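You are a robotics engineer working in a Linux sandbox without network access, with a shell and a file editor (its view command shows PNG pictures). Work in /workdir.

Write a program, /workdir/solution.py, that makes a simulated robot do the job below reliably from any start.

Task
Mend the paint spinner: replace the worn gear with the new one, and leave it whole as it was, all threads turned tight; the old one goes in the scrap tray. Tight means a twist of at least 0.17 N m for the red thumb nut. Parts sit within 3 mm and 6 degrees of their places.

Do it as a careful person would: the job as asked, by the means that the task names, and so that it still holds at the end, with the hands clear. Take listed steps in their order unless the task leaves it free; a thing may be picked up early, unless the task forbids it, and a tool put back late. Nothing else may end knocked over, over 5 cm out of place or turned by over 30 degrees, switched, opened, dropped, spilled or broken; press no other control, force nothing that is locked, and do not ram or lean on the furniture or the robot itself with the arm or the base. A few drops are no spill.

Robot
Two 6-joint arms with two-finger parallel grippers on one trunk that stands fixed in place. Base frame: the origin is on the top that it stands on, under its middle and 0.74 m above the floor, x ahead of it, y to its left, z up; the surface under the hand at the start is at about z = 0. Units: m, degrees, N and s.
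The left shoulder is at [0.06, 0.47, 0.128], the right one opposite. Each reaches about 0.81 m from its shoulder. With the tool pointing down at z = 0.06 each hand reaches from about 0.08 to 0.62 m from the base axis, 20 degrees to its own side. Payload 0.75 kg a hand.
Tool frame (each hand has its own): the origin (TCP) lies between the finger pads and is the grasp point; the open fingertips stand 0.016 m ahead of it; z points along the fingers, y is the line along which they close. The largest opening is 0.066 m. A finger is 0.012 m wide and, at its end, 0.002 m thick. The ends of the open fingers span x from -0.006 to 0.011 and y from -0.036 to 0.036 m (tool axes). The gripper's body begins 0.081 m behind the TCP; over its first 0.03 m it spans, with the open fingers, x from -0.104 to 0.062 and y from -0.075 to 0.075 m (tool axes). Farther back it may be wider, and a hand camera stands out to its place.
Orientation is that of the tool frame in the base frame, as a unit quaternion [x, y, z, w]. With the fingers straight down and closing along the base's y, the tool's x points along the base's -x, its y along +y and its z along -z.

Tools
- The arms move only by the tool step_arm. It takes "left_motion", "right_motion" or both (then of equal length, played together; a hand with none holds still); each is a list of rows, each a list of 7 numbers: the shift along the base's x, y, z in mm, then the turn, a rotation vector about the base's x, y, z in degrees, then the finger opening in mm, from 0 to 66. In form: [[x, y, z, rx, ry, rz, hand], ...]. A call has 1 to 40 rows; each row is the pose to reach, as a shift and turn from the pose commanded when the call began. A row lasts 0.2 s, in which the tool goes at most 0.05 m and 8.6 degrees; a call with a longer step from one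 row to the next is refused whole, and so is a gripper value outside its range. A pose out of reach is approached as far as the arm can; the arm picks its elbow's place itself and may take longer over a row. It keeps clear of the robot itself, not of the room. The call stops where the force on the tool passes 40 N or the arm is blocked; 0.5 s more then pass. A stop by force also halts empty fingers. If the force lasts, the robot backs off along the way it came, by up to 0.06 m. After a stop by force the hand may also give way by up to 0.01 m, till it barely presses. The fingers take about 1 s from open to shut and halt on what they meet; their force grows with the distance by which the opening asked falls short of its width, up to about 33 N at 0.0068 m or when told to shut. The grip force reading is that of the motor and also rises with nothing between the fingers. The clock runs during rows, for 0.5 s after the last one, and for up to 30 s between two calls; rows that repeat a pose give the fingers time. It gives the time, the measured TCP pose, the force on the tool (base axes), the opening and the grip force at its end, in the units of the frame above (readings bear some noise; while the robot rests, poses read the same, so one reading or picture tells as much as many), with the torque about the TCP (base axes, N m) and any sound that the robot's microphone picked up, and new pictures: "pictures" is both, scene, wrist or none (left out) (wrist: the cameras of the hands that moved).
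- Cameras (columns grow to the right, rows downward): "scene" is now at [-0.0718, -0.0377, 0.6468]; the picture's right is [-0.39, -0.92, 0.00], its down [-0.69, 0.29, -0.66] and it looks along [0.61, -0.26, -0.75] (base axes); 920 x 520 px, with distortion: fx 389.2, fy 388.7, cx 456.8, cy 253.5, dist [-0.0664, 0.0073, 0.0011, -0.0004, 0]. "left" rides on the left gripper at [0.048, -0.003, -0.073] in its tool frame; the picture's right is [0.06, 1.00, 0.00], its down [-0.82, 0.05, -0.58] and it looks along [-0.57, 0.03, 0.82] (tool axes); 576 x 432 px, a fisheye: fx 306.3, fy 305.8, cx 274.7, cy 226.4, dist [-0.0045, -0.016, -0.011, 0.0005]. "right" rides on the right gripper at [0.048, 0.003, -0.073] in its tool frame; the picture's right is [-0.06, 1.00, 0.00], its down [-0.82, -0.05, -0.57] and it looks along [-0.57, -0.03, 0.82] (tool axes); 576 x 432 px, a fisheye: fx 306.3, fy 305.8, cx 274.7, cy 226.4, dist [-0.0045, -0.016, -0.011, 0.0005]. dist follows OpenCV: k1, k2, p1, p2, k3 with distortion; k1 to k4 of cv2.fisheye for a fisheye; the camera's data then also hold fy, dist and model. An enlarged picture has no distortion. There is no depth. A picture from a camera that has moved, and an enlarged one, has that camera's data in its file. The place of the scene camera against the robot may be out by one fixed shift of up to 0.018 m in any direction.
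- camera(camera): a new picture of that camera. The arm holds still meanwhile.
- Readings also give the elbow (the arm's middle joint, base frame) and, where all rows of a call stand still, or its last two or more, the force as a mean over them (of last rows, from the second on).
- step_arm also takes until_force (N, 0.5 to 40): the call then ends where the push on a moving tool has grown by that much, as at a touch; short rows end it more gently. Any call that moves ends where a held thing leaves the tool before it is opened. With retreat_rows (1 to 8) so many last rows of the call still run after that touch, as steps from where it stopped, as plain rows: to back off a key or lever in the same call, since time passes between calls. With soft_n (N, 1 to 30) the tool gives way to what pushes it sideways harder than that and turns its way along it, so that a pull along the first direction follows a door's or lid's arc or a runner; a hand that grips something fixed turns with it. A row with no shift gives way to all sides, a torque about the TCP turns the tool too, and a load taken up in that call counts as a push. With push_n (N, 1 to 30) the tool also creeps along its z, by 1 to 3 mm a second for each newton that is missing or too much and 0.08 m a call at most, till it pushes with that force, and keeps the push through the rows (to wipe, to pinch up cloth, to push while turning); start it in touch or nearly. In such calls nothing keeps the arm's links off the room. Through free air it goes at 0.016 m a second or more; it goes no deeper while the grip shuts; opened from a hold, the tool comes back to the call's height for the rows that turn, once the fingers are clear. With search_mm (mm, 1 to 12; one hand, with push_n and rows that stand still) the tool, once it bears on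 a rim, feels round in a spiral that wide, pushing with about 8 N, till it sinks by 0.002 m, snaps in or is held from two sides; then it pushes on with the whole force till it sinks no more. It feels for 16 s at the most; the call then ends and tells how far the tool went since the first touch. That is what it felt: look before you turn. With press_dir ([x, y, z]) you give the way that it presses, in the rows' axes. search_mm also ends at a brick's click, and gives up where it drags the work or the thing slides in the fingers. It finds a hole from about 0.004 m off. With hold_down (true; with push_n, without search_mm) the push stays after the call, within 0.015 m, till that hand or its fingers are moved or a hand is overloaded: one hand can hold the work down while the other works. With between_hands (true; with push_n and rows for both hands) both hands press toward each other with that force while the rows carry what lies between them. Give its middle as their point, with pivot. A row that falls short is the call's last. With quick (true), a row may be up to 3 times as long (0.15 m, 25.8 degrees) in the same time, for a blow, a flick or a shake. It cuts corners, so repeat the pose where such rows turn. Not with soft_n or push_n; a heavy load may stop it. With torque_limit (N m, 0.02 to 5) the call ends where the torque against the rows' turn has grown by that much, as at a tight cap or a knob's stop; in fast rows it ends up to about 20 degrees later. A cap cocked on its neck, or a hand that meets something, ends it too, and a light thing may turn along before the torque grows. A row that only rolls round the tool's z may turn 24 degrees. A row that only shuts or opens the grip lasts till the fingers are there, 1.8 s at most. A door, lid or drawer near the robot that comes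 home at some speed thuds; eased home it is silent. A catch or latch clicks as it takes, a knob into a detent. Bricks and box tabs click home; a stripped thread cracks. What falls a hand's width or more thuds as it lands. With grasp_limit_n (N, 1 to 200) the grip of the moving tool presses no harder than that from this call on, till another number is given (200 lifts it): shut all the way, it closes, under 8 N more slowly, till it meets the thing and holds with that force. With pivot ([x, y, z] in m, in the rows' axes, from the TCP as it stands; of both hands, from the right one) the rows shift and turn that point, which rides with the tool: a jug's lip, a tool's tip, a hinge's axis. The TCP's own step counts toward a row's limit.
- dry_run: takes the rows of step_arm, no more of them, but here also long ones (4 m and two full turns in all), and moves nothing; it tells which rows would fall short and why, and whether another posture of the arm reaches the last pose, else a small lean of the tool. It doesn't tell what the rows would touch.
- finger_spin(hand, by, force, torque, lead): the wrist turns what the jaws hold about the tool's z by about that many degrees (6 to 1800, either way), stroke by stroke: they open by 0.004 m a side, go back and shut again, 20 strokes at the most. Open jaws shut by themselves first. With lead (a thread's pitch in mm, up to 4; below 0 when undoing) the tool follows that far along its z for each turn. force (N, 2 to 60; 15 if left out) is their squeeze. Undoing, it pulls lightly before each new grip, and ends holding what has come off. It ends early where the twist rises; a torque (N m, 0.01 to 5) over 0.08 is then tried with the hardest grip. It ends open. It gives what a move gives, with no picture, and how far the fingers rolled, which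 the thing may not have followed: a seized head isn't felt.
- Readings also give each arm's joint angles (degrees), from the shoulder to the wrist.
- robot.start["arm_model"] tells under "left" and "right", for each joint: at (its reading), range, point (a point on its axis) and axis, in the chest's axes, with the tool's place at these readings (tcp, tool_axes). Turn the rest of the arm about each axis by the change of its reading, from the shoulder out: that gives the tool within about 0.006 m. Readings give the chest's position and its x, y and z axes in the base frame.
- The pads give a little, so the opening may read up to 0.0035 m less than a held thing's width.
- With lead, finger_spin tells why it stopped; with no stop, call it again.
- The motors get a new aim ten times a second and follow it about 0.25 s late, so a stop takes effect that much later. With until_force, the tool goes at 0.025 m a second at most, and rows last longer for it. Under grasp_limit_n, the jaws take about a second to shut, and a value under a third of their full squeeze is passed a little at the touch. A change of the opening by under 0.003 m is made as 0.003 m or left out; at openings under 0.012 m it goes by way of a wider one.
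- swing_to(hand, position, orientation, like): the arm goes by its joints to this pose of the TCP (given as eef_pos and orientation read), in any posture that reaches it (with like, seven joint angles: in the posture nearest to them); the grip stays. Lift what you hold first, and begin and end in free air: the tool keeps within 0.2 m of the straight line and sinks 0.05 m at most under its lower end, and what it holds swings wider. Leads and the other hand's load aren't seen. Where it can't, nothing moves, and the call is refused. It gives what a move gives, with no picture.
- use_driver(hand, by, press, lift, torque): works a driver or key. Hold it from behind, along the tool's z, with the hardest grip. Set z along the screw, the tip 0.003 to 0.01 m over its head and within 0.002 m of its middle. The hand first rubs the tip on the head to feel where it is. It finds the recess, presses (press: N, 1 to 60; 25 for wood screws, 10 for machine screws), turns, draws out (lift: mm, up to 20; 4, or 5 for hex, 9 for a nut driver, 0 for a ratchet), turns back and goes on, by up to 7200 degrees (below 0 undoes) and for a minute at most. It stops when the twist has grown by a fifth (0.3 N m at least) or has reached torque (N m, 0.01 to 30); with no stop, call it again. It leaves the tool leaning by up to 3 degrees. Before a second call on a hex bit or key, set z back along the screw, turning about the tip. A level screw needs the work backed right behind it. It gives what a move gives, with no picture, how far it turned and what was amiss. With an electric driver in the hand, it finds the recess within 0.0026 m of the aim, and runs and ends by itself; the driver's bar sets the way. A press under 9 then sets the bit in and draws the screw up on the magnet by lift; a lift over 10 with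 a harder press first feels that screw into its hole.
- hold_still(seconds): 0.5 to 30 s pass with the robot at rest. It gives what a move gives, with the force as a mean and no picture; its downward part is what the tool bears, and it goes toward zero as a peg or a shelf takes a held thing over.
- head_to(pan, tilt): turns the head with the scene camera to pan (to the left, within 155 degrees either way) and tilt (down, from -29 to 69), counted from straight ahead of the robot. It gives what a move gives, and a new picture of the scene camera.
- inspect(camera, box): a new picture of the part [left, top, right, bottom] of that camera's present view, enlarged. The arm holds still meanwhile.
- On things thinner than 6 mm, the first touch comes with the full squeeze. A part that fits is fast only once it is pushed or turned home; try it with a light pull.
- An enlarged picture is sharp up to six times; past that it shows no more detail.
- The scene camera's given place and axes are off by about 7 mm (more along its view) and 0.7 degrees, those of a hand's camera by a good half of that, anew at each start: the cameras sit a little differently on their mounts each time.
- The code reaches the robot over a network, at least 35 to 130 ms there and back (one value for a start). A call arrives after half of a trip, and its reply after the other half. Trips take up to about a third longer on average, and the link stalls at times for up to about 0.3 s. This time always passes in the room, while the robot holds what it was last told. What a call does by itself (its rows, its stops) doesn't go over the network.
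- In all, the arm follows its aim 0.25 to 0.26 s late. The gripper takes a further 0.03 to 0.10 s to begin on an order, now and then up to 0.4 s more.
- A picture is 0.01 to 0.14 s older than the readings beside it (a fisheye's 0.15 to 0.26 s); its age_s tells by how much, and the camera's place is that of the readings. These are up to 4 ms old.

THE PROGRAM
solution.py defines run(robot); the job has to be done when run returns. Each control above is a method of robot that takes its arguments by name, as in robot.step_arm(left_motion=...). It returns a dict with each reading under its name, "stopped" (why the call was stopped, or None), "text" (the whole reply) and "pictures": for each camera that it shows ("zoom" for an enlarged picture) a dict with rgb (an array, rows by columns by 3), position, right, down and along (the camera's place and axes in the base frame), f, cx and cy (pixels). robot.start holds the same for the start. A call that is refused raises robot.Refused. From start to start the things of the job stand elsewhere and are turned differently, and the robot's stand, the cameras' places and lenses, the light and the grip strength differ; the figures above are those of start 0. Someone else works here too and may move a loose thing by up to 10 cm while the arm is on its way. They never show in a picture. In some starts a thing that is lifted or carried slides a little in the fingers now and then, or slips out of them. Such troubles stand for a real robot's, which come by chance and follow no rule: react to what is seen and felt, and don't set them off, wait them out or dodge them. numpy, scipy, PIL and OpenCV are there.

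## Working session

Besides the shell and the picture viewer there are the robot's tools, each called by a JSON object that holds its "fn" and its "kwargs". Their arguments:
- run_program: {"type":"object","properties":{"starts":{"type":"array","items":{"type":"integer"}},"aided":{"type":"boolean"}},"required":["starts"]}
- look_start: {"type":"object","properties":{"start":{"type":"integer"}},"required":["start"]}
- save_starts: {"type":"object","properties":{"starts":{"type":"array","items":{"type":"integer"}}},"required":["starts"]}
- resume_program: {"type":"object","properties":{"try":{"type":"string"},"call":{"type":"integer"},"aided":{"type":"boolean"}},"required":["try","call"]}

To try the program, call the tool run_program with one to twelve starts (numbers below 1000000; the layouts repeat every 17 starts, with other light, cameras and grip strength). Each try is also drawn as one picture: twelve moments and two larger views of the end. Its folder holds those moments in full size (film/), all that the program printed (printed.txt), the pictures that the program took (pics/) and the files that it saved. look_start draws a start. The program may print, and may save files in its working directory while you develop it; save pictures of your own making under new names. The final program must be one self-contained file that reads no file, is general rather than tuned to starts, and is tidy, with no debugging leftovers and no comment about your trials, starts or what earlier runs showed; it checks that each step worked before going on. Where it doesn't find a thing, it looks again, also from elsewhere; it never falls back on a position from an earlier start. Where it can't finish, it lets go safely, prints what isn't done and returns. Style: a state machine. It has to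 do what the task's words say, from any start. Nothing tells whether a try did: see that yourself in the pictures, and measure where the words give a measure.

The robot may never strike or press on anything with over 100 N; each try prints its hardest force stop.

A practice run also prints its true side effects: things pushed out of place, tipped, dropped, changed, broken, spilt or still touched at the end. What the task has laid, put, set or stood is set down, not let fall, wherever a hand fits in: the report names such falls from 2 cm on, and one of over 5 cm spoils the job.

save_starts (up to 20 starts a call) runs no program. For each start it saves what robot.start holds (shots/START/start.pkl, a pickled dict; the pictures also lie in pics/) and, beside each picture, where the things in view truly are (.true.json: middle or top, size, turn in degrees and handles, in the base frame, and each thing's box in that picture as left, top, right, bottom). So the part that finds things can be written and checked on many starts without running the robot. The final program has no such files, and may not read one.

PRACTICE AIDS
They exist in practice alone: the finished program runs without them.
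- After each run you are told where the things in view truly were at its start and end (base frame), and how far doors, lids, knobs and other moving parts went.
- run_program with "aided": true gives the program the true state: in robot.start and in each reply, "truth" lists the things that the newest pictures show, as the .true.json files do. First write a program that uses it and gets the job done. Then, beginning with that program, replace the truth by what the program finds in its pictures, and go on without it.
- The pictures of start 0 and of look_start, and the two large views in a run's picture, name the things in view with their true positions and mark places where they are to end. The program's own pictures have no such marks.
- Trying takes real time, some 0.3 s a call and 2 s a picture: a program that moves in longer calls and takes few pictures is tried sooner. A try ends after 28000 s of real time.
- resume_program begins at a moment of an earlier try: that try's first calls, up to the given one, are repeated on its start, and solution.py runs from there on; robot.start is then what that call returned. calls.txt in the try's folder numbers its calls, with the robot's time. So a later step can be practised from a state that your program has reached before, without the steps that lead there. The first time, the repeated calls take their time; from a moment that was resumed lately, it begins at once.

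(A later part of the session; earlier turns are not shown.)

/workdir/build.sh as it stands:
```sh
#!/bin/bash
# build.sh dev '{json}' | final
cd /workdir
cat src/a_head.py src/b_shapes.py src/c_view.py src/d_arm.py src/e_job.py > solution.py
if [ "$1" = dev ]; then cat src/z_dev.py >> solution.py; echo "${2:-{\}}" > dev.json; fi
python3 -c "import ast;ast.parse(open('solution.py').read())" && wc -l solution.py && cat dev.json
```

```bash
cd /workdir && ./build.sh dev '{"resume":"/workdir/runs/032_start13/ck0098.pkl","stop":["PICK",9],"const":{"PATIENCE":3}}'
```

```text
1438 solution.py
{"resume":"/workdir/runs/032_start13/ck0098.pkl","stop":["PICK",9],"const":{"PATIENCE":3}}
```

{"fn": "resume_program", "kwargs": {"try": "032_start13", "call": 98, "aided": true}}

```text
start 13: the program ran to its end; ended at 206 s after 27 calls; force stops 0; side effects: none; picture: runs/034_start13/film.png
truly, at the start (base frame, m): paint spinner base middle [0.378, -0.043, 0.049], turned -103.0 degrees; new gear middle [0.38, -0.246, 0.019], turned -66.0 degrees; grey platter middle [0.378, -0.043, 0.068], turned -103.0 degrees; red thumb nut middle [0.378, -0.043, 0.085], turned -103.0 degrees; spinner scrap top [0.356, -0.37, 0.012], turned -91.0 degrees; brown work board middle [0.342, -0.095, 0.004], turned -91.0 degrees; scrap tray middle [0.356, -0.37, 0.021], turned -91.0 degrees; leaflet middle [0.617, -0.047, 0.133], turned -90.0 degrees
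truly, at the end (base frame, m): paint spinner base middle [0.355, -0.069, 0.049], turned -105.0 degrees; new gear middle [0.38, -0.246, 0.019], turned -66.0 degrees; grey platter middle [0.355, -0.069, 0.068], turned -105.0 degrees; red thumb nut middle [0.225, -0.015, 0.015], turned 71.0 degrees; spinner scrap top [0.356, -0.37, 0.012], turned -91.0 degrees; brown work board middle [0.342, -0.095, 0.004], turned -91.0 degrees; leaflet middle [0.617, -0.047, 0.133], turned -90.0 degrees; scrap tray middle [0.356, -0.37, 0.021], turned -91.0 degrees
.52  0.73  0.17 -0.1   0.19] w 22.1 F [1.7, 1.7, 0.3]
[103 171s]   see red nut m 0.87 [337.2 -60.3  64.8] tilt [-0.6  0.6] yaw -19.9 d [ 0.5 -0.7  0.4] 0.2s
[104 175s]     move [335.7 -60.5 133.2] e [-0.73 -0.86 -0.98 -0.32  0.33 -0.26] w 46.0 F [-2.7, -3.3, -2.9]
[105 179s]     settle [336.  -60.5  99. ] e [-1.73 -1.37 -1.84 -0.36  0.3  -0.11] w 46.0 F [-3.2, -4.8, -2.1]
[106 179s]   see red nut m 0.97 [336.7 -59.4  64.6] tilt [-0.3  0.3] yaw -19.8 d [-0.5  0.9 -0.2] 0.2s
[107 182s]     settle [337.4 -57.9 100.3] e [ 0.13  0.46 -0.3   0.13 -0.04  0.16] w 46.0 F [-0.3, -0.9, -2.6]
[108 182s]   see red nut m 0.97 [336.8 -59.2  64.7] tilt [-0.4  0.2] yaw -19.8 d [0.1 0.3 0.1] 0.3s
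[109 184s]     press [337.  -58.9  85.3] e [ 0.37  0.4   0.59  0.16 -0.03  0.18] w 46.0 F [-2.2, -3.1, 0.9]
[110 185s]     press [337.2 -59.7  82. ] e [ 0.65 -0.27 -1.08 -0.15 -0.12  0.18] w 46.0 F [-3.7, -6.1, 0.7]
[112 187s]     grip [337.3 -59.7  81.8] e [ 0.1 -0.  -0.2 -0.   0.   0. ] w 22.8 F [1.1, 1.6, -0.1] q7 90.1 tw -0.08
[113 190s]     move [336.9 -60.  134.9] e [-0.35 -0.3   0.78  0.11  0.04  0.06] w 22.6 F [0.0, -1.4, -0.8]
[114 190s]   see red nut m 0.87 [336.3 -59.4 117.8] tilt [ 0.3 -0.2] yaw -17.9 d [-0.   0.1  0. ] 0.3s
[114 190s]   hold [ 0.9  0.2 17.1] tilt [0.9 0.1] yaw 4.2
[114 190s] STATE PARK red nut real 699
[115 196s]     move [229.4 -20.7 135.5] e [-0.71  0.28  1.4   0.14 -0.   -0.1 ] w 22.6 F [-0.7, -0.1, -0.8]
[116 196s]   see red nut m 0.85 [229.3 -21.2 118.3] tilt [ 0.1 -0.5] yaw -90.0 d [ 0.   0.2 -0.1] 0.3s
[116 196s]   hold [ 0.8  0.2 17.3] tilt [0.5 0.1] yaw 4.1
[117 198s]     move [231.3 -19.2  34.6] e [ 1.2   0.23  1.19  0.06 -0.15 -0.09] w 22.3 F [-0.3, -1.1, -1.0]
[118 199s]     press [231.5 -19.   29.6] e [ 1.37  0.43  0.18 -0.02 -0.07 -0.16] w 22.3 F [0.4, 1.3, 3.9]
[119 200s]     press [231.3 -19.5  25.9] e [ 1.14 -0.06 -0.52 -0.02 -0.06 -0.14] w 22.3 F [1.4, 2.2, 2.8]
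[120 201s]     press [231.4 -19.5  25.9] e [ 1.24 -0.06  2.48 -0.02 -0.06 -0.14] w 22.3 F [1.1, 1.1, 8.3]
[121 201s]     press [231.4 -19.4  25.8] e [ 1.23  0.03  5.37  0.06  0.03 -0.14] w 22.3 F [-0.4, -0.5, 12.6]
[123 204s]     grip [230.9 -19.   26. ] e [-0.41  0.4   0.19  0.17  0.01 -0.16] w 44.4 F [0.1, 2.8, -1.0] q7 -24.8 tw -0.03
[124 206s]     move [231.3 -18.6 135.5] e [-0.02  0.72  1.3   0.34 -0.06 -0.1 ] w 44.4 F [1.9, 5.6, 1.1]
[125 206s]   see red nut m 0.69 [231.5 -20.6  12.5] tilt [-1.  -0.1] yaw -87.2 d [0.8 0.1 3.8] 1.0s
[125 206s] STATE PICK platter real 773
```

```bash
cd /workdir && ./build.sh dev '{}' && df -h /workdir | tail -1 && du -sh runs
```

```text
1438 solution.py
{}
/dev/vda        252G   11G   71G  14% /
9.0G	runs
```

{"fn": "run_program", "kwargs": {"starts": [83,84,85,86,87,88,89,90,91,92,93,94]}}

```text
start 83: the program ran to its end; ended at 718 s after 498 calls; force stops 0; side effects: none; picture: runs/035_start83/film.png
truly, at the start (base frame, m): paint spinner base middle [0.305, -0.002, 0.049], turned -125.0 degrees; new gear middle [0.417, -0.163, 0.019], turned -171.0 degrees; grey platter middle [0.305, -0.002, 0.068], turned -125.0 degrees; red thumb nut middle [0.305, -0.002, 0.085], turned -125.0 degrees; spinner scrap top [0.347, -0.344, 0.012], turned -91.0 degrees; scrap tray middle [0.347, -0.344, 0.021], turned -91.0 degrees; brown work board middle [0.331, -0.069, 0.004], turned -91.0 degrees; leaflet middle [0.62, -0.027, 0.133], turned -93.0 degrees
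truly, at the end (base frame, m): paint spinner base middle [0.303, -0.006, 0.049], turned -131.0 degrees; new gear middle [0.28, -0.031, 0.036], turned -159.0 degrees; orange gear bridge middle [0.303, -0.005, 0.053], turned -132.0 degrees; grey platter middle [0.304, -0.006, 0.068], turned -131.0 degrees; red thumb nut middle [0.303, -0.006, 0.085], turned 81.0 degrees; worn gear middle [0.347, -0.343, 0.023], turned -159.0 degrees; spinner scrap top [0.347, -0.344, 0.012], turned -91.0 degrees; scrap tray middle [0.347, -0.344, 0.021], turned -91.0 degrees
 0.09  0.87] w 22.3 F [-0.5, -2.4, 0.4] q7 -136.9 tw 0.38
[475 685s]     roll [277.2 -28.8  97.3] e [-0.31 -0.58  2.   -0.2   0.12  1.08] w 22.3 F [0.0, -2.6, 0.6] q7 -134.1 tw 0.44
[476 686s]     roll [277.2 -28.8  97.3] e [-0.31 -0.6   1.99 -0.26  0.04  0.97] w 22.3 F [-0.2, -2.5, 0.2] q7 -130.9 tw 0.43
[478 688s]     grip [276.9 -30.2  97.4] e [-0.31 -1.4   0.11 -0.36  0.08 -0.11] w 44.3 F [-1.5, -2.7, -2.2] q7 -130.8 tw 0.02
[479 689s]     move [276.4 -29.  134.8] e [-0.74 -0.11  2.54  0.01  0.04 -0.15] w 44.3 F [0.3, 0.6, -0.6]
[480 689s]   see platter m 1.00 [277.4 -28.7  55.8] tilt [-0.1 -0. ] yaw -129.1 d [-0.1 -1.3  0.1] 0.1s
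[481 689s]   see red nut m 0.85 [277.3 -28.8  76.8] tilt [ 0.1 -0. ] yaw -124.0 d [ 0.1 -1.  -0.8] 0.3s
The nut has taken a twist of 0.29 N m.
[481 689s] STATE PUT_BACK  real 3825
[482 696s]     move [277.7 -27.1 135.3] e [-0.78 -0.66  3.1   0.13  0.07  0.24] w 44.3 F [-1.4, -3.6, -1.6]
[483 696s]   see platter m 1.00 [277.3 -28.4  55.8] tilt [-0.  0.] yaw -129.1 d [-0.2  0.3 -0.1] 0.1s
[484 697s]     move [278.7 -25.  134.6] e [0.32 1.12 2.41 0.28 0.08 0.16] w 53.3 F [3.8, 7.1, 1.7]
[485 701s]     settle [277.9 -25.9 103.2] e [-1.04 -0.87  3.42  0.08  0.17 -0.05] w 53.3 F [-1.6, -2.2, -2.0]
[486 701s]   see platter m 1.00 [277.3 -28.7  56. ] tilt [-0.  -0.1] yaw -129.3 d [ 0.  -0.3  0.2] 0.1s
[487 702s]     press [278.8 -25.8  84.4] e [ 0.4   0.28  0.92  0.18 -0.03 -0.02] w 53.3 F [-0.9, -2.0, 1.7]
[488 703s]     press [277.8 -27.1  80. ] e [-0.53 -0.86 -1.58 -0.37  0.23 -0.02] w 53.3 F [-4.9, -7.8, -0.7]
[490 706s]     grip [278.2 -27.3  80. ] e [ 0.4  -0.19 -0.    0.   -0.   -0.  ] w 30.8 F [1.9, 4.9, -0.4] q7 -0.1 tw -0.03
[491 707s]     press [293.    2.8  79.8] e [-1.78 -6.38 -0.2  -1.29  0.73  0.08] w 30.8 F [-11.7, -23.0, 0.6]
[492 707s]   see platter m 1.00 [291.7   0.4  55.7] tilt [0. 0.] yaw -130.2 d [-0.1 -0.4 -0.2] 0.1s
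[494 710s]     grip [293.5   3.7  79.8] e [ 0.5   0.99  0.07  0.12 -0.2   0.  ] w 52.6 F [3.5, 6.9, -1.0] q7 -0.4 tw 0.02
[495 712s]     move [293.    3.  132.8] e [ 0.06  0.24  0.6   0.01 -0.25  0.02] w 52.6 F [3.6, 8.5, 1.2]
[496 713s]     move [291.9   1.9 132.8] e [-0.89 -0.77  0.55 -0.27  0.18 -0.05] w 52.6 F [-1.1, -1.4, -1.1]
[497 713s]   see platter m 1.00 [291.6   1.   55.4] tilt [-0.1  0.1] yaw -130.3 d [-0.1  0.6 -0.3] 0.2s
[497 713s] STATE LEAVE  real 3933
[498 718s]     move [ 289.9 -458.9  231.2] e [-0.02  0.94  1.22 -0.04  0.1  -0.08] w 52.6 F [2.7, 1.3, 0.1]
The spinner is mended.

start 84: the program ran to its end; ended at 717 s after 519 calls; force stops 0; side effects: none; picture: runs/035_start84/film.png
truly, at the start (base frame, m): paint spinner base middle [0.381, 0.01, 0.049], turned -69.0 degrees; new gear middle [0.332, -0.159, 0.019], turned -79.0 degrees; grey platter middle [0.381, 0.01, 0.068], turned -69.0 degrees; red thumb nut middle [0.381, 0.01, 0.085], turned -69.0 degrees; spinner scrap top [0.353, -0.276, 0.012], turned 118.0 degrees; scrap tray middle [0.353, -0.276, 0.021], turned 118.0 degrees; brown work board middle [0.345, -0.035, 0.004], turned -91.0 degrees; leaflet middle [0.63, -0.052, 0.133], turned -89.0 degrees
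truly, at the end (base frame, m): paint spinner base middle [0.371, 0.01, 0.049], turned -70.0 degrees; new gear middle [0.383, -0.022, 0.036], turned -22.0 degrees; orange gear bridge middle [0.371, 0.01, 0.053], turned -70.0 degrees; grey platter middle [0.371, 0.01, 0.068], turned -10.0 degrees; red thumb nut middle [0.371, 0.01, 0.085], turned -120.0 degrees; worn gear middle [0.351, -0.275, 0.023], turned -158.0 degrees; spinner scrap top [0.353, -0.276, 0.012], turned 118.0 degrees; scrap tray middle [0.353, -0.276, 0.021], turned 118.0 degrees; brown work board middle [0.345, -0.035, 0.004], turned -91.0 degrees
nut m 0.93 [287.3 -29.3  77.7] tilt [0.1 0. ] yaw -77.0 d [-1.  -2.1 -1.7] 0.6s
The nut has taken a twist of 0.26 N m.
[496 683s] STATE PUT_BACK  real 3930
[497 688s]     move [286.3 -29.7 136.7] e [-0.72 -2.08  2.97 -0.38  0.15 -0.44] w 44.4 F [-2.2, -4.2, -1.8]
[498 688s]   see platter m 1.00 [286.9 -29.2  56.9] tilt [-0.1  0. ] yaw -70.5 d [ 1.4  1.  -0.2] 0.1s
[499 690s]     move [281.3 -37.7 137.4] e [ 0.34  0.2   4.85  0.29  0.03 -0.41] w 53.3 F [3.4, 6.1, 1.6]
[500 694s]     settle [287.  -28.8 103.6] e [-0.4  -0.69  2.34 -0.12 -0.05 -0.27] w 53.3 F [2.9, 3.9, -0.7]
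[501 694s]   see platter m 0.97 [287.3 -29.3  57.1] tilt [-0.2  0.1] yaw -70.7 d [ 0.4 -0.1  0.1] 0.1s
[502 695s]     press [286.  -29.5  86.5] e [-0.87 -0.36  1.68 -0.17  0.11 -0.14] w 53.3 F [-1.3, -3.2, 1.7]
[503 696s]     press [285.6 -31.   82.9] e [-1.19 -1.69  0.07 -0.63  0.32 -0.31] w 53.3 F [-3.7, -6.4, 0.0]
[505 698s]     grip [284.6 -33.2  82.8] e [-1.02 -2.19 -0.11 -0.58  0.36  0.05] w 31.0 F [-1.7, -4.1, -0.9] q7 7.8 tw 0.04
[506 700s]     press [307.5 -15.   82.2] e [-26.93   8.25  -0.69  -0.82   2.     2.1 ] w 30.7 F [-17.2, -13.6, 0.3]
[507 700s]   see platter m 0.94 [308.2 -13.3  57. ] tilt [-0.1  0. ] yaw -76.7 d [-1.  -2.2  0.6] 0.5s
[508 702s]     press [340.6  -4.2  82.3] e [-18.55   4.37  -0.63  -0.94   1.41   1.3 ] w 30.7 F [-15.9, -16.8, 0.8]
[509 702s]   see platter m 0.95 [341.3  -2.6  57.1] tilt [-0.   0.1] yaw -71.3 d [-0.2 -0.2  0. ] 0.2s
[510 704s]     press [367.2  12.   82.3] e [-22.69   8.01  -0.6   -1.08   1.5    1.52] w 30.7 F [-18.4, -18.6, -0.8]
[511 704s]   see platter m 0.94 [367.7  13.5  57.2] tilt [-0.   0.1] yaw -70.5 d [-0.  -0.1  0.1] 0.2s
[512 706s]     press [369.   12.1  82.9] e [-32.05  11.58  -0.07  -1.25   2.12   2.47] w 30.7 F [-22.6, -22.3, 0.5]
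[513 706s]   see platter m 0.96 [369.2  13.5  57.7] tilt [0.5 0.2] yaw -69.8 d [-0. -0.  0.] 0.2s
[515 708s]     grip [368.1  11.4  82.3] e [-0.91 -0.7  -0.51 -0.39  0.16  0.2 ] w 52.6 F [-1.6, -1.9, -0.8] q7 -10.0 tw 0.00
[516 710s]     move [367.5  11.9 138.2] e [-1.45 -0.2   4.52 -0.24  0.18  0.19] w 52.6 F [-1.4, -3.3, -1.3]
[517 712s]     move [365.3   5.2 137.9] e [ 0.6  -0.51  5.11 -0.08 -0.06 -0.04] w 52.6 F [1.7, 4.4, 1.3]
[518 712s]   see platter m 1.00 [368.5  13.5  57.1] tilt [-0.1  0.1] yaw -69.7 d [-0.7 -0.  -0.6] 0.2s
[518 712s] STATE LEAVE  real 4122
[519 717s]     move [ 290.  -459.5  232.4] e [ 0.34  0.5   2.36  0.04  0.18 -0.07] w 52.6 F [3.2, 0.8, 1.9]
The spinner is mended.

start 85: the program ran to its end; ended at 753 s after 508 calls; force stops 0; side effects: none; picture: runs/035_start85/film.png
truly, at the start (base frame, m): paint spinner base middle [0.298, -0.077, 0.049], turned -97.0 degrees; new gear middle [0.44, -0.135, 0.019], turned -151.0 degrees; grey platter middle [0.298, -0.077, 0.068], turned -97.0 degrees; red thumb nut middle [0.298, -0.077, 0.085], turned -97.0 degrees; spinner scrap top [0.303, -0.295, 0.012], turned -70.0 degrees; scrap tray middle [0.303, -0.295, 0.021], turned -70.0 degrees; brown work board middle [0.35, -0.132, 0.004], turned -90.0 degrees; leaflet middle [0.627, -0.014, 0.133], turned -92.0 degrees
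truly, at the end (base frame, m): paint spinner base middle [0.297, -0.078, 0.049], turned -97.0 degrees; new gear middle [0.293, -0.111, 0.036], turned -120.0 degrees; orange gear bridge middle [0.297, -0.077, 0.053], turned -97.0 degrees; grey platter middle [0.297, -0.078, 0.068], turned -67.0 degrees; red thumb nut middle [0.297, -0.078, 0.085], turned -156.0 degrees; worn gear middle [0.302, -0.295, 0.023], turned -147.0 degrees; spinner scrap top [0.304, -0.295, 0.012], turned -70.0 degrees; scrap tray middle [0.304, -0.295, 0.021], turned -70.0 degrees; brown work board middle [0.35, -0.132, 0.004], turned -90.0 degrees
, 0.7] q7 -25.5 tw 0.07
[488 729s]     roll [299.9 -77.   99.2] e [ 0.91 -0.4   1.12  0.23 -0.1   0.39] w 23.4 F [-0.3, -1.0, 0.0] q7 -13.5 tw 0.10
[489 730s]     roll [300.  -77.1  99.2] e [ 1.01 -0.5   1.15  0.07 -0.09  0.3 ] w 23.4 F [2.0, 3.8, 0.0] q7 -1.4 tw 0.09
[490 731s]     roll [300.1 -77.2  99.1] e [ 1.11 -0.6   1.08  0.07 -0.1   0.45] w 23.4 F [-2.0, -2.5, -1.4] q7 10.4 tw 0.10
[491 731s]     roll [300.2 -77.3  99.1] e [ 1.21 -0.7   1.12  0.06 -0.1   0.05] w 23.4 F [2.5, 1.1, -0.1] q7 22.8 tw 0.04
[492 732s]     roll [300.1 -77.2  99.1] e [ 1.11 -0.6   1.15 -0.04 -0.21  0.26] w 23.4 F [2.1, 2.1, -0.3] q7 34.7 tw 0.09
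[493 733s]     roll [300.1 -77.3  99.1] e [ 1.11 -0.7   1.19  0.05 -0.17  0.46] w 23.4 F [3.6, 3.8, 0.3] q7 46.4 tw 0.12
[494 734s]     roll [300.1 -77.5  99. ] e [ 1.11 -0.9   1.12  0.03 -0.13  0.31] w 23.4 F [2.3, 1.8, -0.7] q7 58.6 tw 0.12
[495 735s]     roll [300.1 -77.6  99.1] e [ 1.11 -1.    1.25  0.01 -0.07  0.11] w 23.4 F [3.0, 2.4, -0.1] q7 70.7 tw 0.12
[496 736s]     roll [299.3 -77.2  99.1] e [ 0.31 -0.6   1.28  0.03  0.11  0.46] w 22.4 F [-0.8, -0.6, 0.3] q7 82.4 tw 0.16
[497 736s]     roll [299.3 -77.1  99.1] e [ 0.31 -0.5   1.31  0.01  0.08  0.52] w 22.4 F [0.7, 0.2, -0.4] q7 94.3 tw 0.29
[498 737s]     roll [299.3 -77.   99.1] e [ 0.31 -0.4   1.32  0.04  0.09  0.59] w 22.4 F [1.1, -0.9, -0.8] q7 97.3 tw 0.35
[499 738s]     roll [299.2 -77.   99.1] e [ 0.21 -0.4   1.33  0.07  0.1   0.5 ] w 22.4 F [1.0, -0.4, -0.1] q7 100.3 tw 0.35
[500 739s]     roll [299.1 -76.9  99.2] e [ 0.11 -0.3   1.44  0.06  0.    0.63] w 22.4 F [0.7, -1.4, -0.9] q7 103.3 tw 0.36
[502 741s]     grip [298.5 -77.9  99.5] e [-0.6  -1.    0.29 -0.31  0.14 -0.11] w 44.2 F [0.1, -0.6, -2.0] q7 103.4 tw 0.00
[503 743s]     move [299.1 -75.8 137. ] e [ 0.03  1.09  2.93  0.1  -0.05 -0.05] w 44.2 F [1.2, 1.1, 0.0]
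[504 743s]   see platter m 1.00 [299.5 -77.7  57.7] tilt [-0.   0.1] yaw -97.1 d [-0.6 -0.7  0.3] 0.2s
[505 743s]   see red nut m 0.95 [299.5 -77.1  78.1] tilt [0.1 0. ] yaw -92.7 d [-1.  -0.6 -1.9] 0.3s
The nut has taken a twist of 0.25 N m.
[505 743s] STATE PUT_BACK  real 4021
[506 748s]     move [301.5 -74.8 136.5] e [ 0.77  0.62  2.45  0.07 -0.07 -0.17] w 44.2 F [3.6, 6.5, 1.5]
[507 748s]   see platter m 1.00 [299.6 -77.9  57.5] tilt [-0.1  0.1] yaw -97.1 d [ 0.1 -0.2 -0.2] 0.1s
[507 748s] STATE LEAVE  real 4033
[508 753s]     move [ 288.8 -459.1  229.7] e [-1.13  0.97 -0.34  0.19  0.37 -0.32] w 44.2 F [2.2, 2.5, 0.3]
The spinner is mended.

start 86: the program ran to its end; ended at 730 s after 504 calls; force stops 0; side effects: none; picture: runs/035_start86/film.png
truly, at the start (base frame, m): paint spinner base middle [0.408, -0.03, 0.049], turned -80.0 degrees; new gear middle [0.396, -0.226, 0.019], turned -151.0 degrees; grey platter middle [0.408, -0.03, 0.068], turned -80.0 degrees; red thumb nut middle [0.408, -0.03, 0.085], turned -80.0 degrees; spinner scrap top [0.372, -0.323, 0.012], turned -90.0 degrees; scrap tray middle [0.372, -0.323, 0.021], turned -90.0 degrees; brown work board middle [0.353, -0.048, 0.004], turned -90.0 degrees; leaflet middle [0.629, -0.127, 0.133], turned -91.0 degrees
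truly, at the end (base frame, m): paint spinner base middle [0.405, -0.035, 0.049], turned -80.0 degrees; new gear middle [0.411, -0.069, 0.036], turned -92.0 degrees; orange gear bridge middle [0.405, -0.036, 0.053], turned -80.0 degrees; grey platter middle [0.405, -0.036, 0.068], turned -20.0 degrees; red thumb nut middle [0.405, -0.035, 0.085], turned -135.0 degrees; worn gear middle [0.371, -0.323, 0.023], turned -157.0 degrees; spinner scrap top [0.372, -0.323, 0.012], turned -90.0 degrees; scrap tray middle [0.372, -0.323, 0.021], turned -90.0 degrees
     roll [360.9 -85.1  98.9] e [-0.89  0.89  1.58  0.17 -0.05  1.15] w 22.3 F [2.6, 3.6, 1.2] q7 120.9 tw 0.41
[482 698s]     grip [361.6 -84.5  99. ] e [ 0.7   0.6   0.18  0.18 -0.14 -0.25] w 44.4 F [3.4, 4.5, -0.7] q7 121.2 tw -0.13
[483 700s]     move [359.4 -85.8 137.4] e [-1.57 -0.72  3.38  0.06  0.09 -0.12] w 44.4 F [-4.6, -5.3, -1.5]
[484 700s]   see platter m 1.00 [360.5 -86.7  57.7] tilt [0. 0.] yaw -79.5 d [-0.3 -0.2  0.1] 0.2s
[485 700s]   see red nut m 0.94 [360.8 -86.1  78.2] tilt [ 0.  -0.2] yaw -81.3 d [-0.5  0.3 -1.8] 0.2s
The nut has taken a twist of 0.26 N m.
[485 700s] STATE PUT_BACK  real 4036
[486 706s]     move [362.8 -83.9 136.6] e [ 0.71  0.8   2.61  0.29 -0.06  0.  ] w 44.4 F [4.1, 4.8, -0.1]
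[487 706s]   see platter m 1.00 [360.6 -86.4  57.6] tilt [ 0.2 -0. ] yaw -79.5 d [ 0.1  0.3 -0. ] 0.1s
[488 708s]     move [358.  -88.7 137.2] e [-0.35  0.82  3.46  0.39  0.04  0.06] w 53.3 F [3.1, 5.0, 0.8]
[489 711s]     settle [362.7 -83.8 104. ] e [0.54 0.66 2.14 0.14 0.04 0.03] w 53.3 F [2.5, 3.0, 0.3]
[490 711s]   see platter m 0.99 [360.9 -86.7  57.7] tilt [ 0.1 -0. ] yaw -79.5 d [ 0.4 -0.3  0. ] 0.2s
[491 713s]     press [362.2 -85.2  88.4] e [ 0.74  0.15  2.98  0.39 -0.34  0.08] w 53.3 F [-0.8, 0.8, 3.3]
[492 713s]     press [361.3 -85.6  85.2] e [-0.05 -0.11  1.83  0.28 -0.12  0.09] w 53.3 F [-1.7, -2.3, 1.9]
[494 716s]     grip [361.9 -85.7  84.4] e [ 0.59 -0.09 -0.81  0.11  0.05 -0.1 ] w 30.7 F [0.1, 0.2, 0.0] q7 -0.5 tw 0.00
[495 718s]     press [381.9 -59.8  84.2] e [-3.78 -6.3  -1.03 -1.31  1.16 -0.07] w 30.7 F [-15.0, -19.2, 0.9]
[496 718s]   see platter m 0.98 [380.  -62.1  57.6] tilt [0.1 0.1] yaw -81.6 d [-0.5 -0.6  0.1] 0.2s
[497 720s]     press [402.  -34.5  84.1] e [-3.22 -7.13 -1.13 -1.38  1.07 -0.13] w 30.7 F [-17.2, -21.6, -0.4]
[498 720s]   see platter m 0.98 [400.1 -36.9  57.6] tilt [0.1 0.2] yaw -79.8 d [-0.1 -0.1  0.1] 0.1s
[500 722s]     grip [400.9 -33.7  84.3] e [-1.1   0.8   0.28  0.31  0.15 -0.09] w 52.6 F [5.0, 7.9, -0.2] q7 -2.3 tw -0.07
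[501 724s]     move [401.  -35.  139.1] e [-1.05 -0.56  5.16  0.21 -0.25  0.  ] w 52.6 F [-3.2, -4.0, -2.0]
[502 725s]     move [399.  -38.1 135.7] e [-0.09  0.2   1.86  0.09  0.1  -0.06] w 52.6 F [2.2, 2.2, -0.1]
[503 725s]   see platter m 1.00 [399.8 -36.4  57.6] tilt [0. 0.] yaw -79.8 d [-0.3  0.5 -0. ] 0.1s
[503 725s] STATE LEAVE  real 4171
[504 730s]     move [ 289.5 -460.4  232. ] e [-0.63 -0.32  2.    0.17 -0.08  0.02] w 52.6 F [0.8, 0.2, 0.6]
The spinner is mended.

start 87: the program ran to its end; ended at 749 s after 477 calls; force stops 0; side effects: none; picture: runs/035_start87/film.png
truly, at the start (base frame, m): paint spinner base middle [0.308, -0.048, 0.049], turned -76.0 degrees; new gear middle [0.458, -0.072, 0.019], turned -5.0 degrees; grey platter middle [0.308, -0.048, 0.068], turned -76.0 degrees; red thumb nut middle [0.308, -0.048, 0.085], turned -76.0 degrees; spinner scrap top [0.275, -0.3, 0.012], turned 49.0 degrees; brown work board middle [0.338, -0.069, 0.004], turned -90.0 degrees; scrap tray middle [0.275, -0.3, 0.021], turned 49.0 degrees; leaflet middle [0.622, -0.102, 0.133], turned -88.0 degrees
truly, at the end (base frame, m): paint spinner base middle [0.307, -0.049, 0.049], turned -76.0 degrees; new gear middle [0.316, -0.082, 0.036], turned 55.0 degrees; orange gear bridge middle [0.308, -0.048, 0.053], turned -76.0 degrees; grey platter middle [0.307, -0.048, 0.068], turned -46.0 degrees; red thumb nut middle [0.307, -0.049, 0.085], turned 173.0 degrees; worn gear middle [0.277, -0.297, 0.023], turned -145.0 degrees; spinner scrap top [0.275, -0.3, 0.012], turned 49.0 degrees; scrap tray middle [0.275, -0.3, 0.021], turned 49.0 degrees
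[457 721s]     roll [306.3 -51.1  97. ] e [ 0.6  -1.    0.31 -0.07  0.04  0.38] w 22.4 F [3.3, 3.7, -0.1] q7 130.3 tw 0.14
[458 722s]     roll [306.4 -51.   96.9] e [ 0.7  -0.9   0.25 -0.04  0.12  0.33] w 22.4 F [3.8, 5.6, 1.6] q7 142.3 tw 0.13
[459 723s]     roll [306.2 -51.   96.9] e [ 0.5  -0.9   0.28 -0.06  0.12  0.5 ] w 22.4 F [0.5, -0.3, 0.6] q7 154.2 tw 0.15
[460 724s]     roll [306.  -51.   96.9] e [ 0.3  -0.9   0.31 -0.08  0.13  0.84] w 22.4 F [1.2, 3.2, -0.1] q7 165.9 tw 0.29
[461 725s]     grip [306.1 -50.8  97. ] e [ 0.41 -0.7   0.41 -0.02  0.03 -0.15] w 34.3 F [1.3, 0.9, -1.3] q7 166.9 tw 0.11
[462 728s]     roll [305.3 -51.4  97.3] e [-0.39 -1.3   0.72 -0.18  0.18 -0.45] w 34.3 F [-2.6, -2.8, -2.7] q7 -159.6 tw -0.07
[463 729s]     grip [304.3 -51.6  97.7] e [-1.39 -1.5   1.12 -0.26  0.4  -0.09] w 23.4 F [-0.1, 1.3, 0.3] q7 -160.0 tw 0.00
[464 730s]     roll [304.4 -51.4  97.7] e [-1.29 -1.3   1.13 -0.23  0.39  0.63] w 23.4 F [-2.7, -5.7, 0.4] q7 -157.7 tw 0.19
[465 731s]     roll [305.  -50.4  97.7] e [-0.69 -0.3   1.15  0.01  0.12  0.67] w 22.4 F [2.8, 3.9, 0.4] q7 -145.7 tw 0.34
[466 732s]     roll [304.9 -50.4  97.7] e [-0.79 -0.3   1.16 -0.09  0.07  0.75] w 22.4 F [-1.2, -2.3, -0.2] q7 -142.7 tw 0.33
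[467 733s]     roll [304.9 -50.4  97.7] e [-0.79 -0.3   1.17 -0.08  0.06  0.97] w 22.4 F [-0.3, -2.7, 0.0] q7 -139.9 tw 0.35
[468 733s]     roll [304.8 -50.3  97.8] e [-0.89 -0.2   1.28 -0.07  0.03  0.72] w 22.4 F [-1.4, -3.1, -0.7] q7 -136.6 tw 0.38
[469 734s]     roll [304.8 -50.2  97.7] e [-0.89 -0.1   1.19 -0.06  0.02  1.42] w 22.4 F [3.0, 4.4, 0.4] q7 -134.3 tw 0.48
[471 736s]     grip [304.4 -51.4  97.8] e [-0.4  -1.2   0.12 -0.37  0.19 -0.23] w 44.2 F [1.5, 0.9, -1.0] q7 -134.1 tw 0.02
[472 738s]     move [304.  -51.9 138.9] e [-0.78 -1.71  3.22 -0.   -0.01 -0.14] w 44.2 F [-0.8, -2.4, -0.9]
[473 738s]   see platter m 0.97 [306.5 -49.4  59.2] tilt [-0.2 -0. ] yaw -76.4 d [-0.3 -1.2  0.2] 0.2s
[474 738s]   see red nut m 0.90 [306.4 -50.2  79.8] tilt [-0.2 -0. ] yaw -83.8 d [-0.2 -0.9 -0.8] 0.3s
The nut has taken a twist of 0.30 N m.
[474 738s] STATE PUT_BACK  real 3906
[475 744s]     move [308.2 -47.7 137.7] e [ 0.72 -0.42  2.02  0.    0.08  0.23] w 44.2 F [2.0, 1.5, -0.8]
[476 744s]   see platter m 0.73 [306.2 -49.4  59. ] tilt [0.  0.1] yaw -76.3 d [-0.3 -0.  -0.1] 0.1s
[476 744s] STATE LEAVE  real 3920
[477 749s]     move [ 289.  -461.3  231.9] e [-0.75 -1.2   1.89  0.16  0.12 -0.49] w 44.2 F [0.3, -0.6, 0.5]
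The spinner is mended.

start 88: the program ran to its end; ended at 723 s after 498 calls; force stops 0; side effects: none; picture: runs/035_start88/film.png
truly, at the start (base frame, m): paint spinner base middle [0.397, -0.027, 0.049], turned -92.0 degrees; new gear middle [0.4, -0.162, 0.019], turned -78.0 degrees; grey platter middle [0.397, -0.027, 0.068], turned -92.0 degrees; red thumb nut middle [0.397, -0.027, 0.085], turned -92.0 degrees; spinner scrap top [0.37, -0.279, 0.012], turned -88.0 degrees; brown work board middle [0.342, -0.005, 0.004], turned -88.0 degrees; scrap tray middle [0.37, -0.279, 0.021], turned -88.0 degrees; leaflet middle [0.621, -0.047, 0.133], turned -90.0 degrees
truly, at the end (base frame, m): paint spinner base middle [0.394, -0.023, 0.049], turned -93.0 degrees; new gear middle [0.392, -0.057, 0.036], turned -26.0 degrees; orange gear bridge middle [0.394, -0.022, 0.053], turned -93.0 degrees; grey platter middle [0.395, -0.023, 0.068], turned -63.0 degrees; red thumb nut middle [0.394, -0.023, 0.085], turned -147.0 degrees; worn gear middle [0.369, -0.278, 0.023], turned -153.0 degrees; spinner scrap top [0.37, -0.279, 0.012], turned -88.0 degrees; scrap tray middle [0.37, -0.279, 0.021], turned -88.0 degrees; brown work board middle [0.342, -0.005, 0.004], turned -88.0 degrees
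s]     move [307.3 -40.7 137.7] e [ 0.75 -0.22  1.84  0.01 -0.18 -0.13] w 44.3 F [-3.7, -5.6, -3.6]
[475 691s]   see platter m 1.00 [306.9 -41.2  59.7] tilt [ 0.1 -0.1] yaw -92.1 d [0.3 0.5 0.2] 0.2s
[476 691s]   see red nut m 0.93 [306.5 -40.8  80.2] tilt [ 0.1 -0.1] yaw -92.4 d [-0.4 -0.4 -0.6] 0.3s
The nut has taken a twist of 0.28 N m.
[476 691s] STATE PUT_BACK  real 3987
[478 698s]     move [307.5 -40.1 138.4] e [-0.77 -1.06  2.52 -0.07  0.05  0.06] w 44.3 F [-4.0, -7.5, -3.5]
[479 698s]   see platter m 1.00 [306.8 -41.4  60. ] tilt [ 0.2 -0. ] yaw -92.1 d [-0.1 -0.2  0.3] 0.2s
[480 700s]     move [306.5 -43.2 136.4] e [1.18 0.5  0.76 0.12 0.08 0.2 ] w 53.3 F [1.8, 2.5, -0.4]
[481 703s]     settle [307.3 -40.  103.1] e [-1.09 -0.75 -1.15 -0.24  0.38  0.24] w 53.3 F [-0.4, 0.2, -3.0]
[482 703s]   see platter m 1.00 [306.6 -42.1  59.6] tilt [0.1 0. ] yaw -92.1 d [-0.3 -0.7 -0.4] 0.2s
[483 705s]     press [307.6 -40.1  88.1] e [-0.24  0.12  0.83  0.02 -0.01  0.34] w 53.3 F [-1.3, -4.4, 1.4]
[484 706s]     press [307.8 -39.8  86.7] e [ 0.03  0.55  1.27  0.16 -0.01  0.29] w 53.3 F [-2.2, -4.5, 1.8]
[486 708s]     grip [307.6 -40.6  87.9] e [-0.19 -0.8   1.21 -0.25  0.   -0.12] w 31.3 F [-0.2, -1.1, 0.3] q7 7.9 tw -0.02
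[487 710s]     press [337.2 -31.4  86.9] e [-27.44  14.41   0.2   -0.21   1.7    2.44] w 31.7 F [-16.1, -10.9, 0.2]
[488 710s]   see platter m 0.99 [335.  -33.9  59.2] tilt [ 0.1 -0. ] yaw -92.1 d [-0.4 -1.   0.6] 0.2s
[489 712s]     press [366.6 -24.8  87. ] e [-27.86  15.81   0.28  -0.11   1.66   2.55] w 31.7 F [-18.0, -11.3, 0.7]
[490 712s]   see platter m 0.99 [364.4 -27.3  59.3] tilt [ 0.1 -0.1] yaw -92.1 d [-0.1 -0.1  0.1] 0.1s
[491 713s]     press [399.  -23.8  87. ] e [-24.92  17.65   0.26   0.22   1.49   2.33] w 31.7 F [-17.1, -10.0, -0.4]
[492 713s]   see platter m 0.99 [396.8 -26.3  59.4] tilt [ 0.  -0.2] yaw -92.3 d [-0.1 -0.1  0.1] 0.2s
[494 715s]     grip [399.2 -24.   87.7] e [ 0.2  -0.2   0.71 -0.11 -0.06  0.09] w 53.6 F [-4.9, -5.5, -2.6] q7 -3.2 tw -0.03
[495 717s]     move [399.7 -23.5 136.1] e [ 0.69  0.33  0.25 -0.02 -0.12  0.04] w 53.6 F [1.7, 3.5, -1.5]
[496 718s]     move [393.9 -32.1 137.7] e [-0.39 -2.11  2.18  0.17 -0.09  0.1 ] w 53.6 F [-0.1, 0.4, 0.0]
[497 718s]   see platter m 1.00 [396.4 -26.8  59.4] tilt [0.1 0. ] yaw -92.2 d [-0.3 -0.5  0. ] 0.1s
[497 718s] STATE LEAVE  real 4141
[498 723s]     move [ 289.8 -460.6  231.7] e [-0.31 -0.7   1.66  0.   -0.14  0.23] w 53.6 F [1.3, 1.9, 1.2]
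The spinner is mended.

start 89: the program ran to its end; ended at 815 s after 556 calls; force stops 0; side effects: none; picture: runs/035_start89/film.png
truly, at the start (base frame, m): paint spinner base middle [0.334, -0.03, 0.049], turned -90.0 degrees; new gear middle [0.38, -0.195, 0.019], turned 74.0 degrees; grey platter middle [0.334, -0.03, 0.068], turned -90.0 degrees; red thumb nut middle [0.334, -0.03, 0.085], turned -90.0 degrees; spinner scrap top [0.344, -0.385, 0.012], turned -91.0 degrees; scrap tray middle [0.344, -0.385, 0.021], turned -91.0 degrees; brown work board middle [0.331, -0.109, 0.004], turned -91.0 degrees; leaflet middle [0.608, 0.017, 0.133], turned -91.0 degrees
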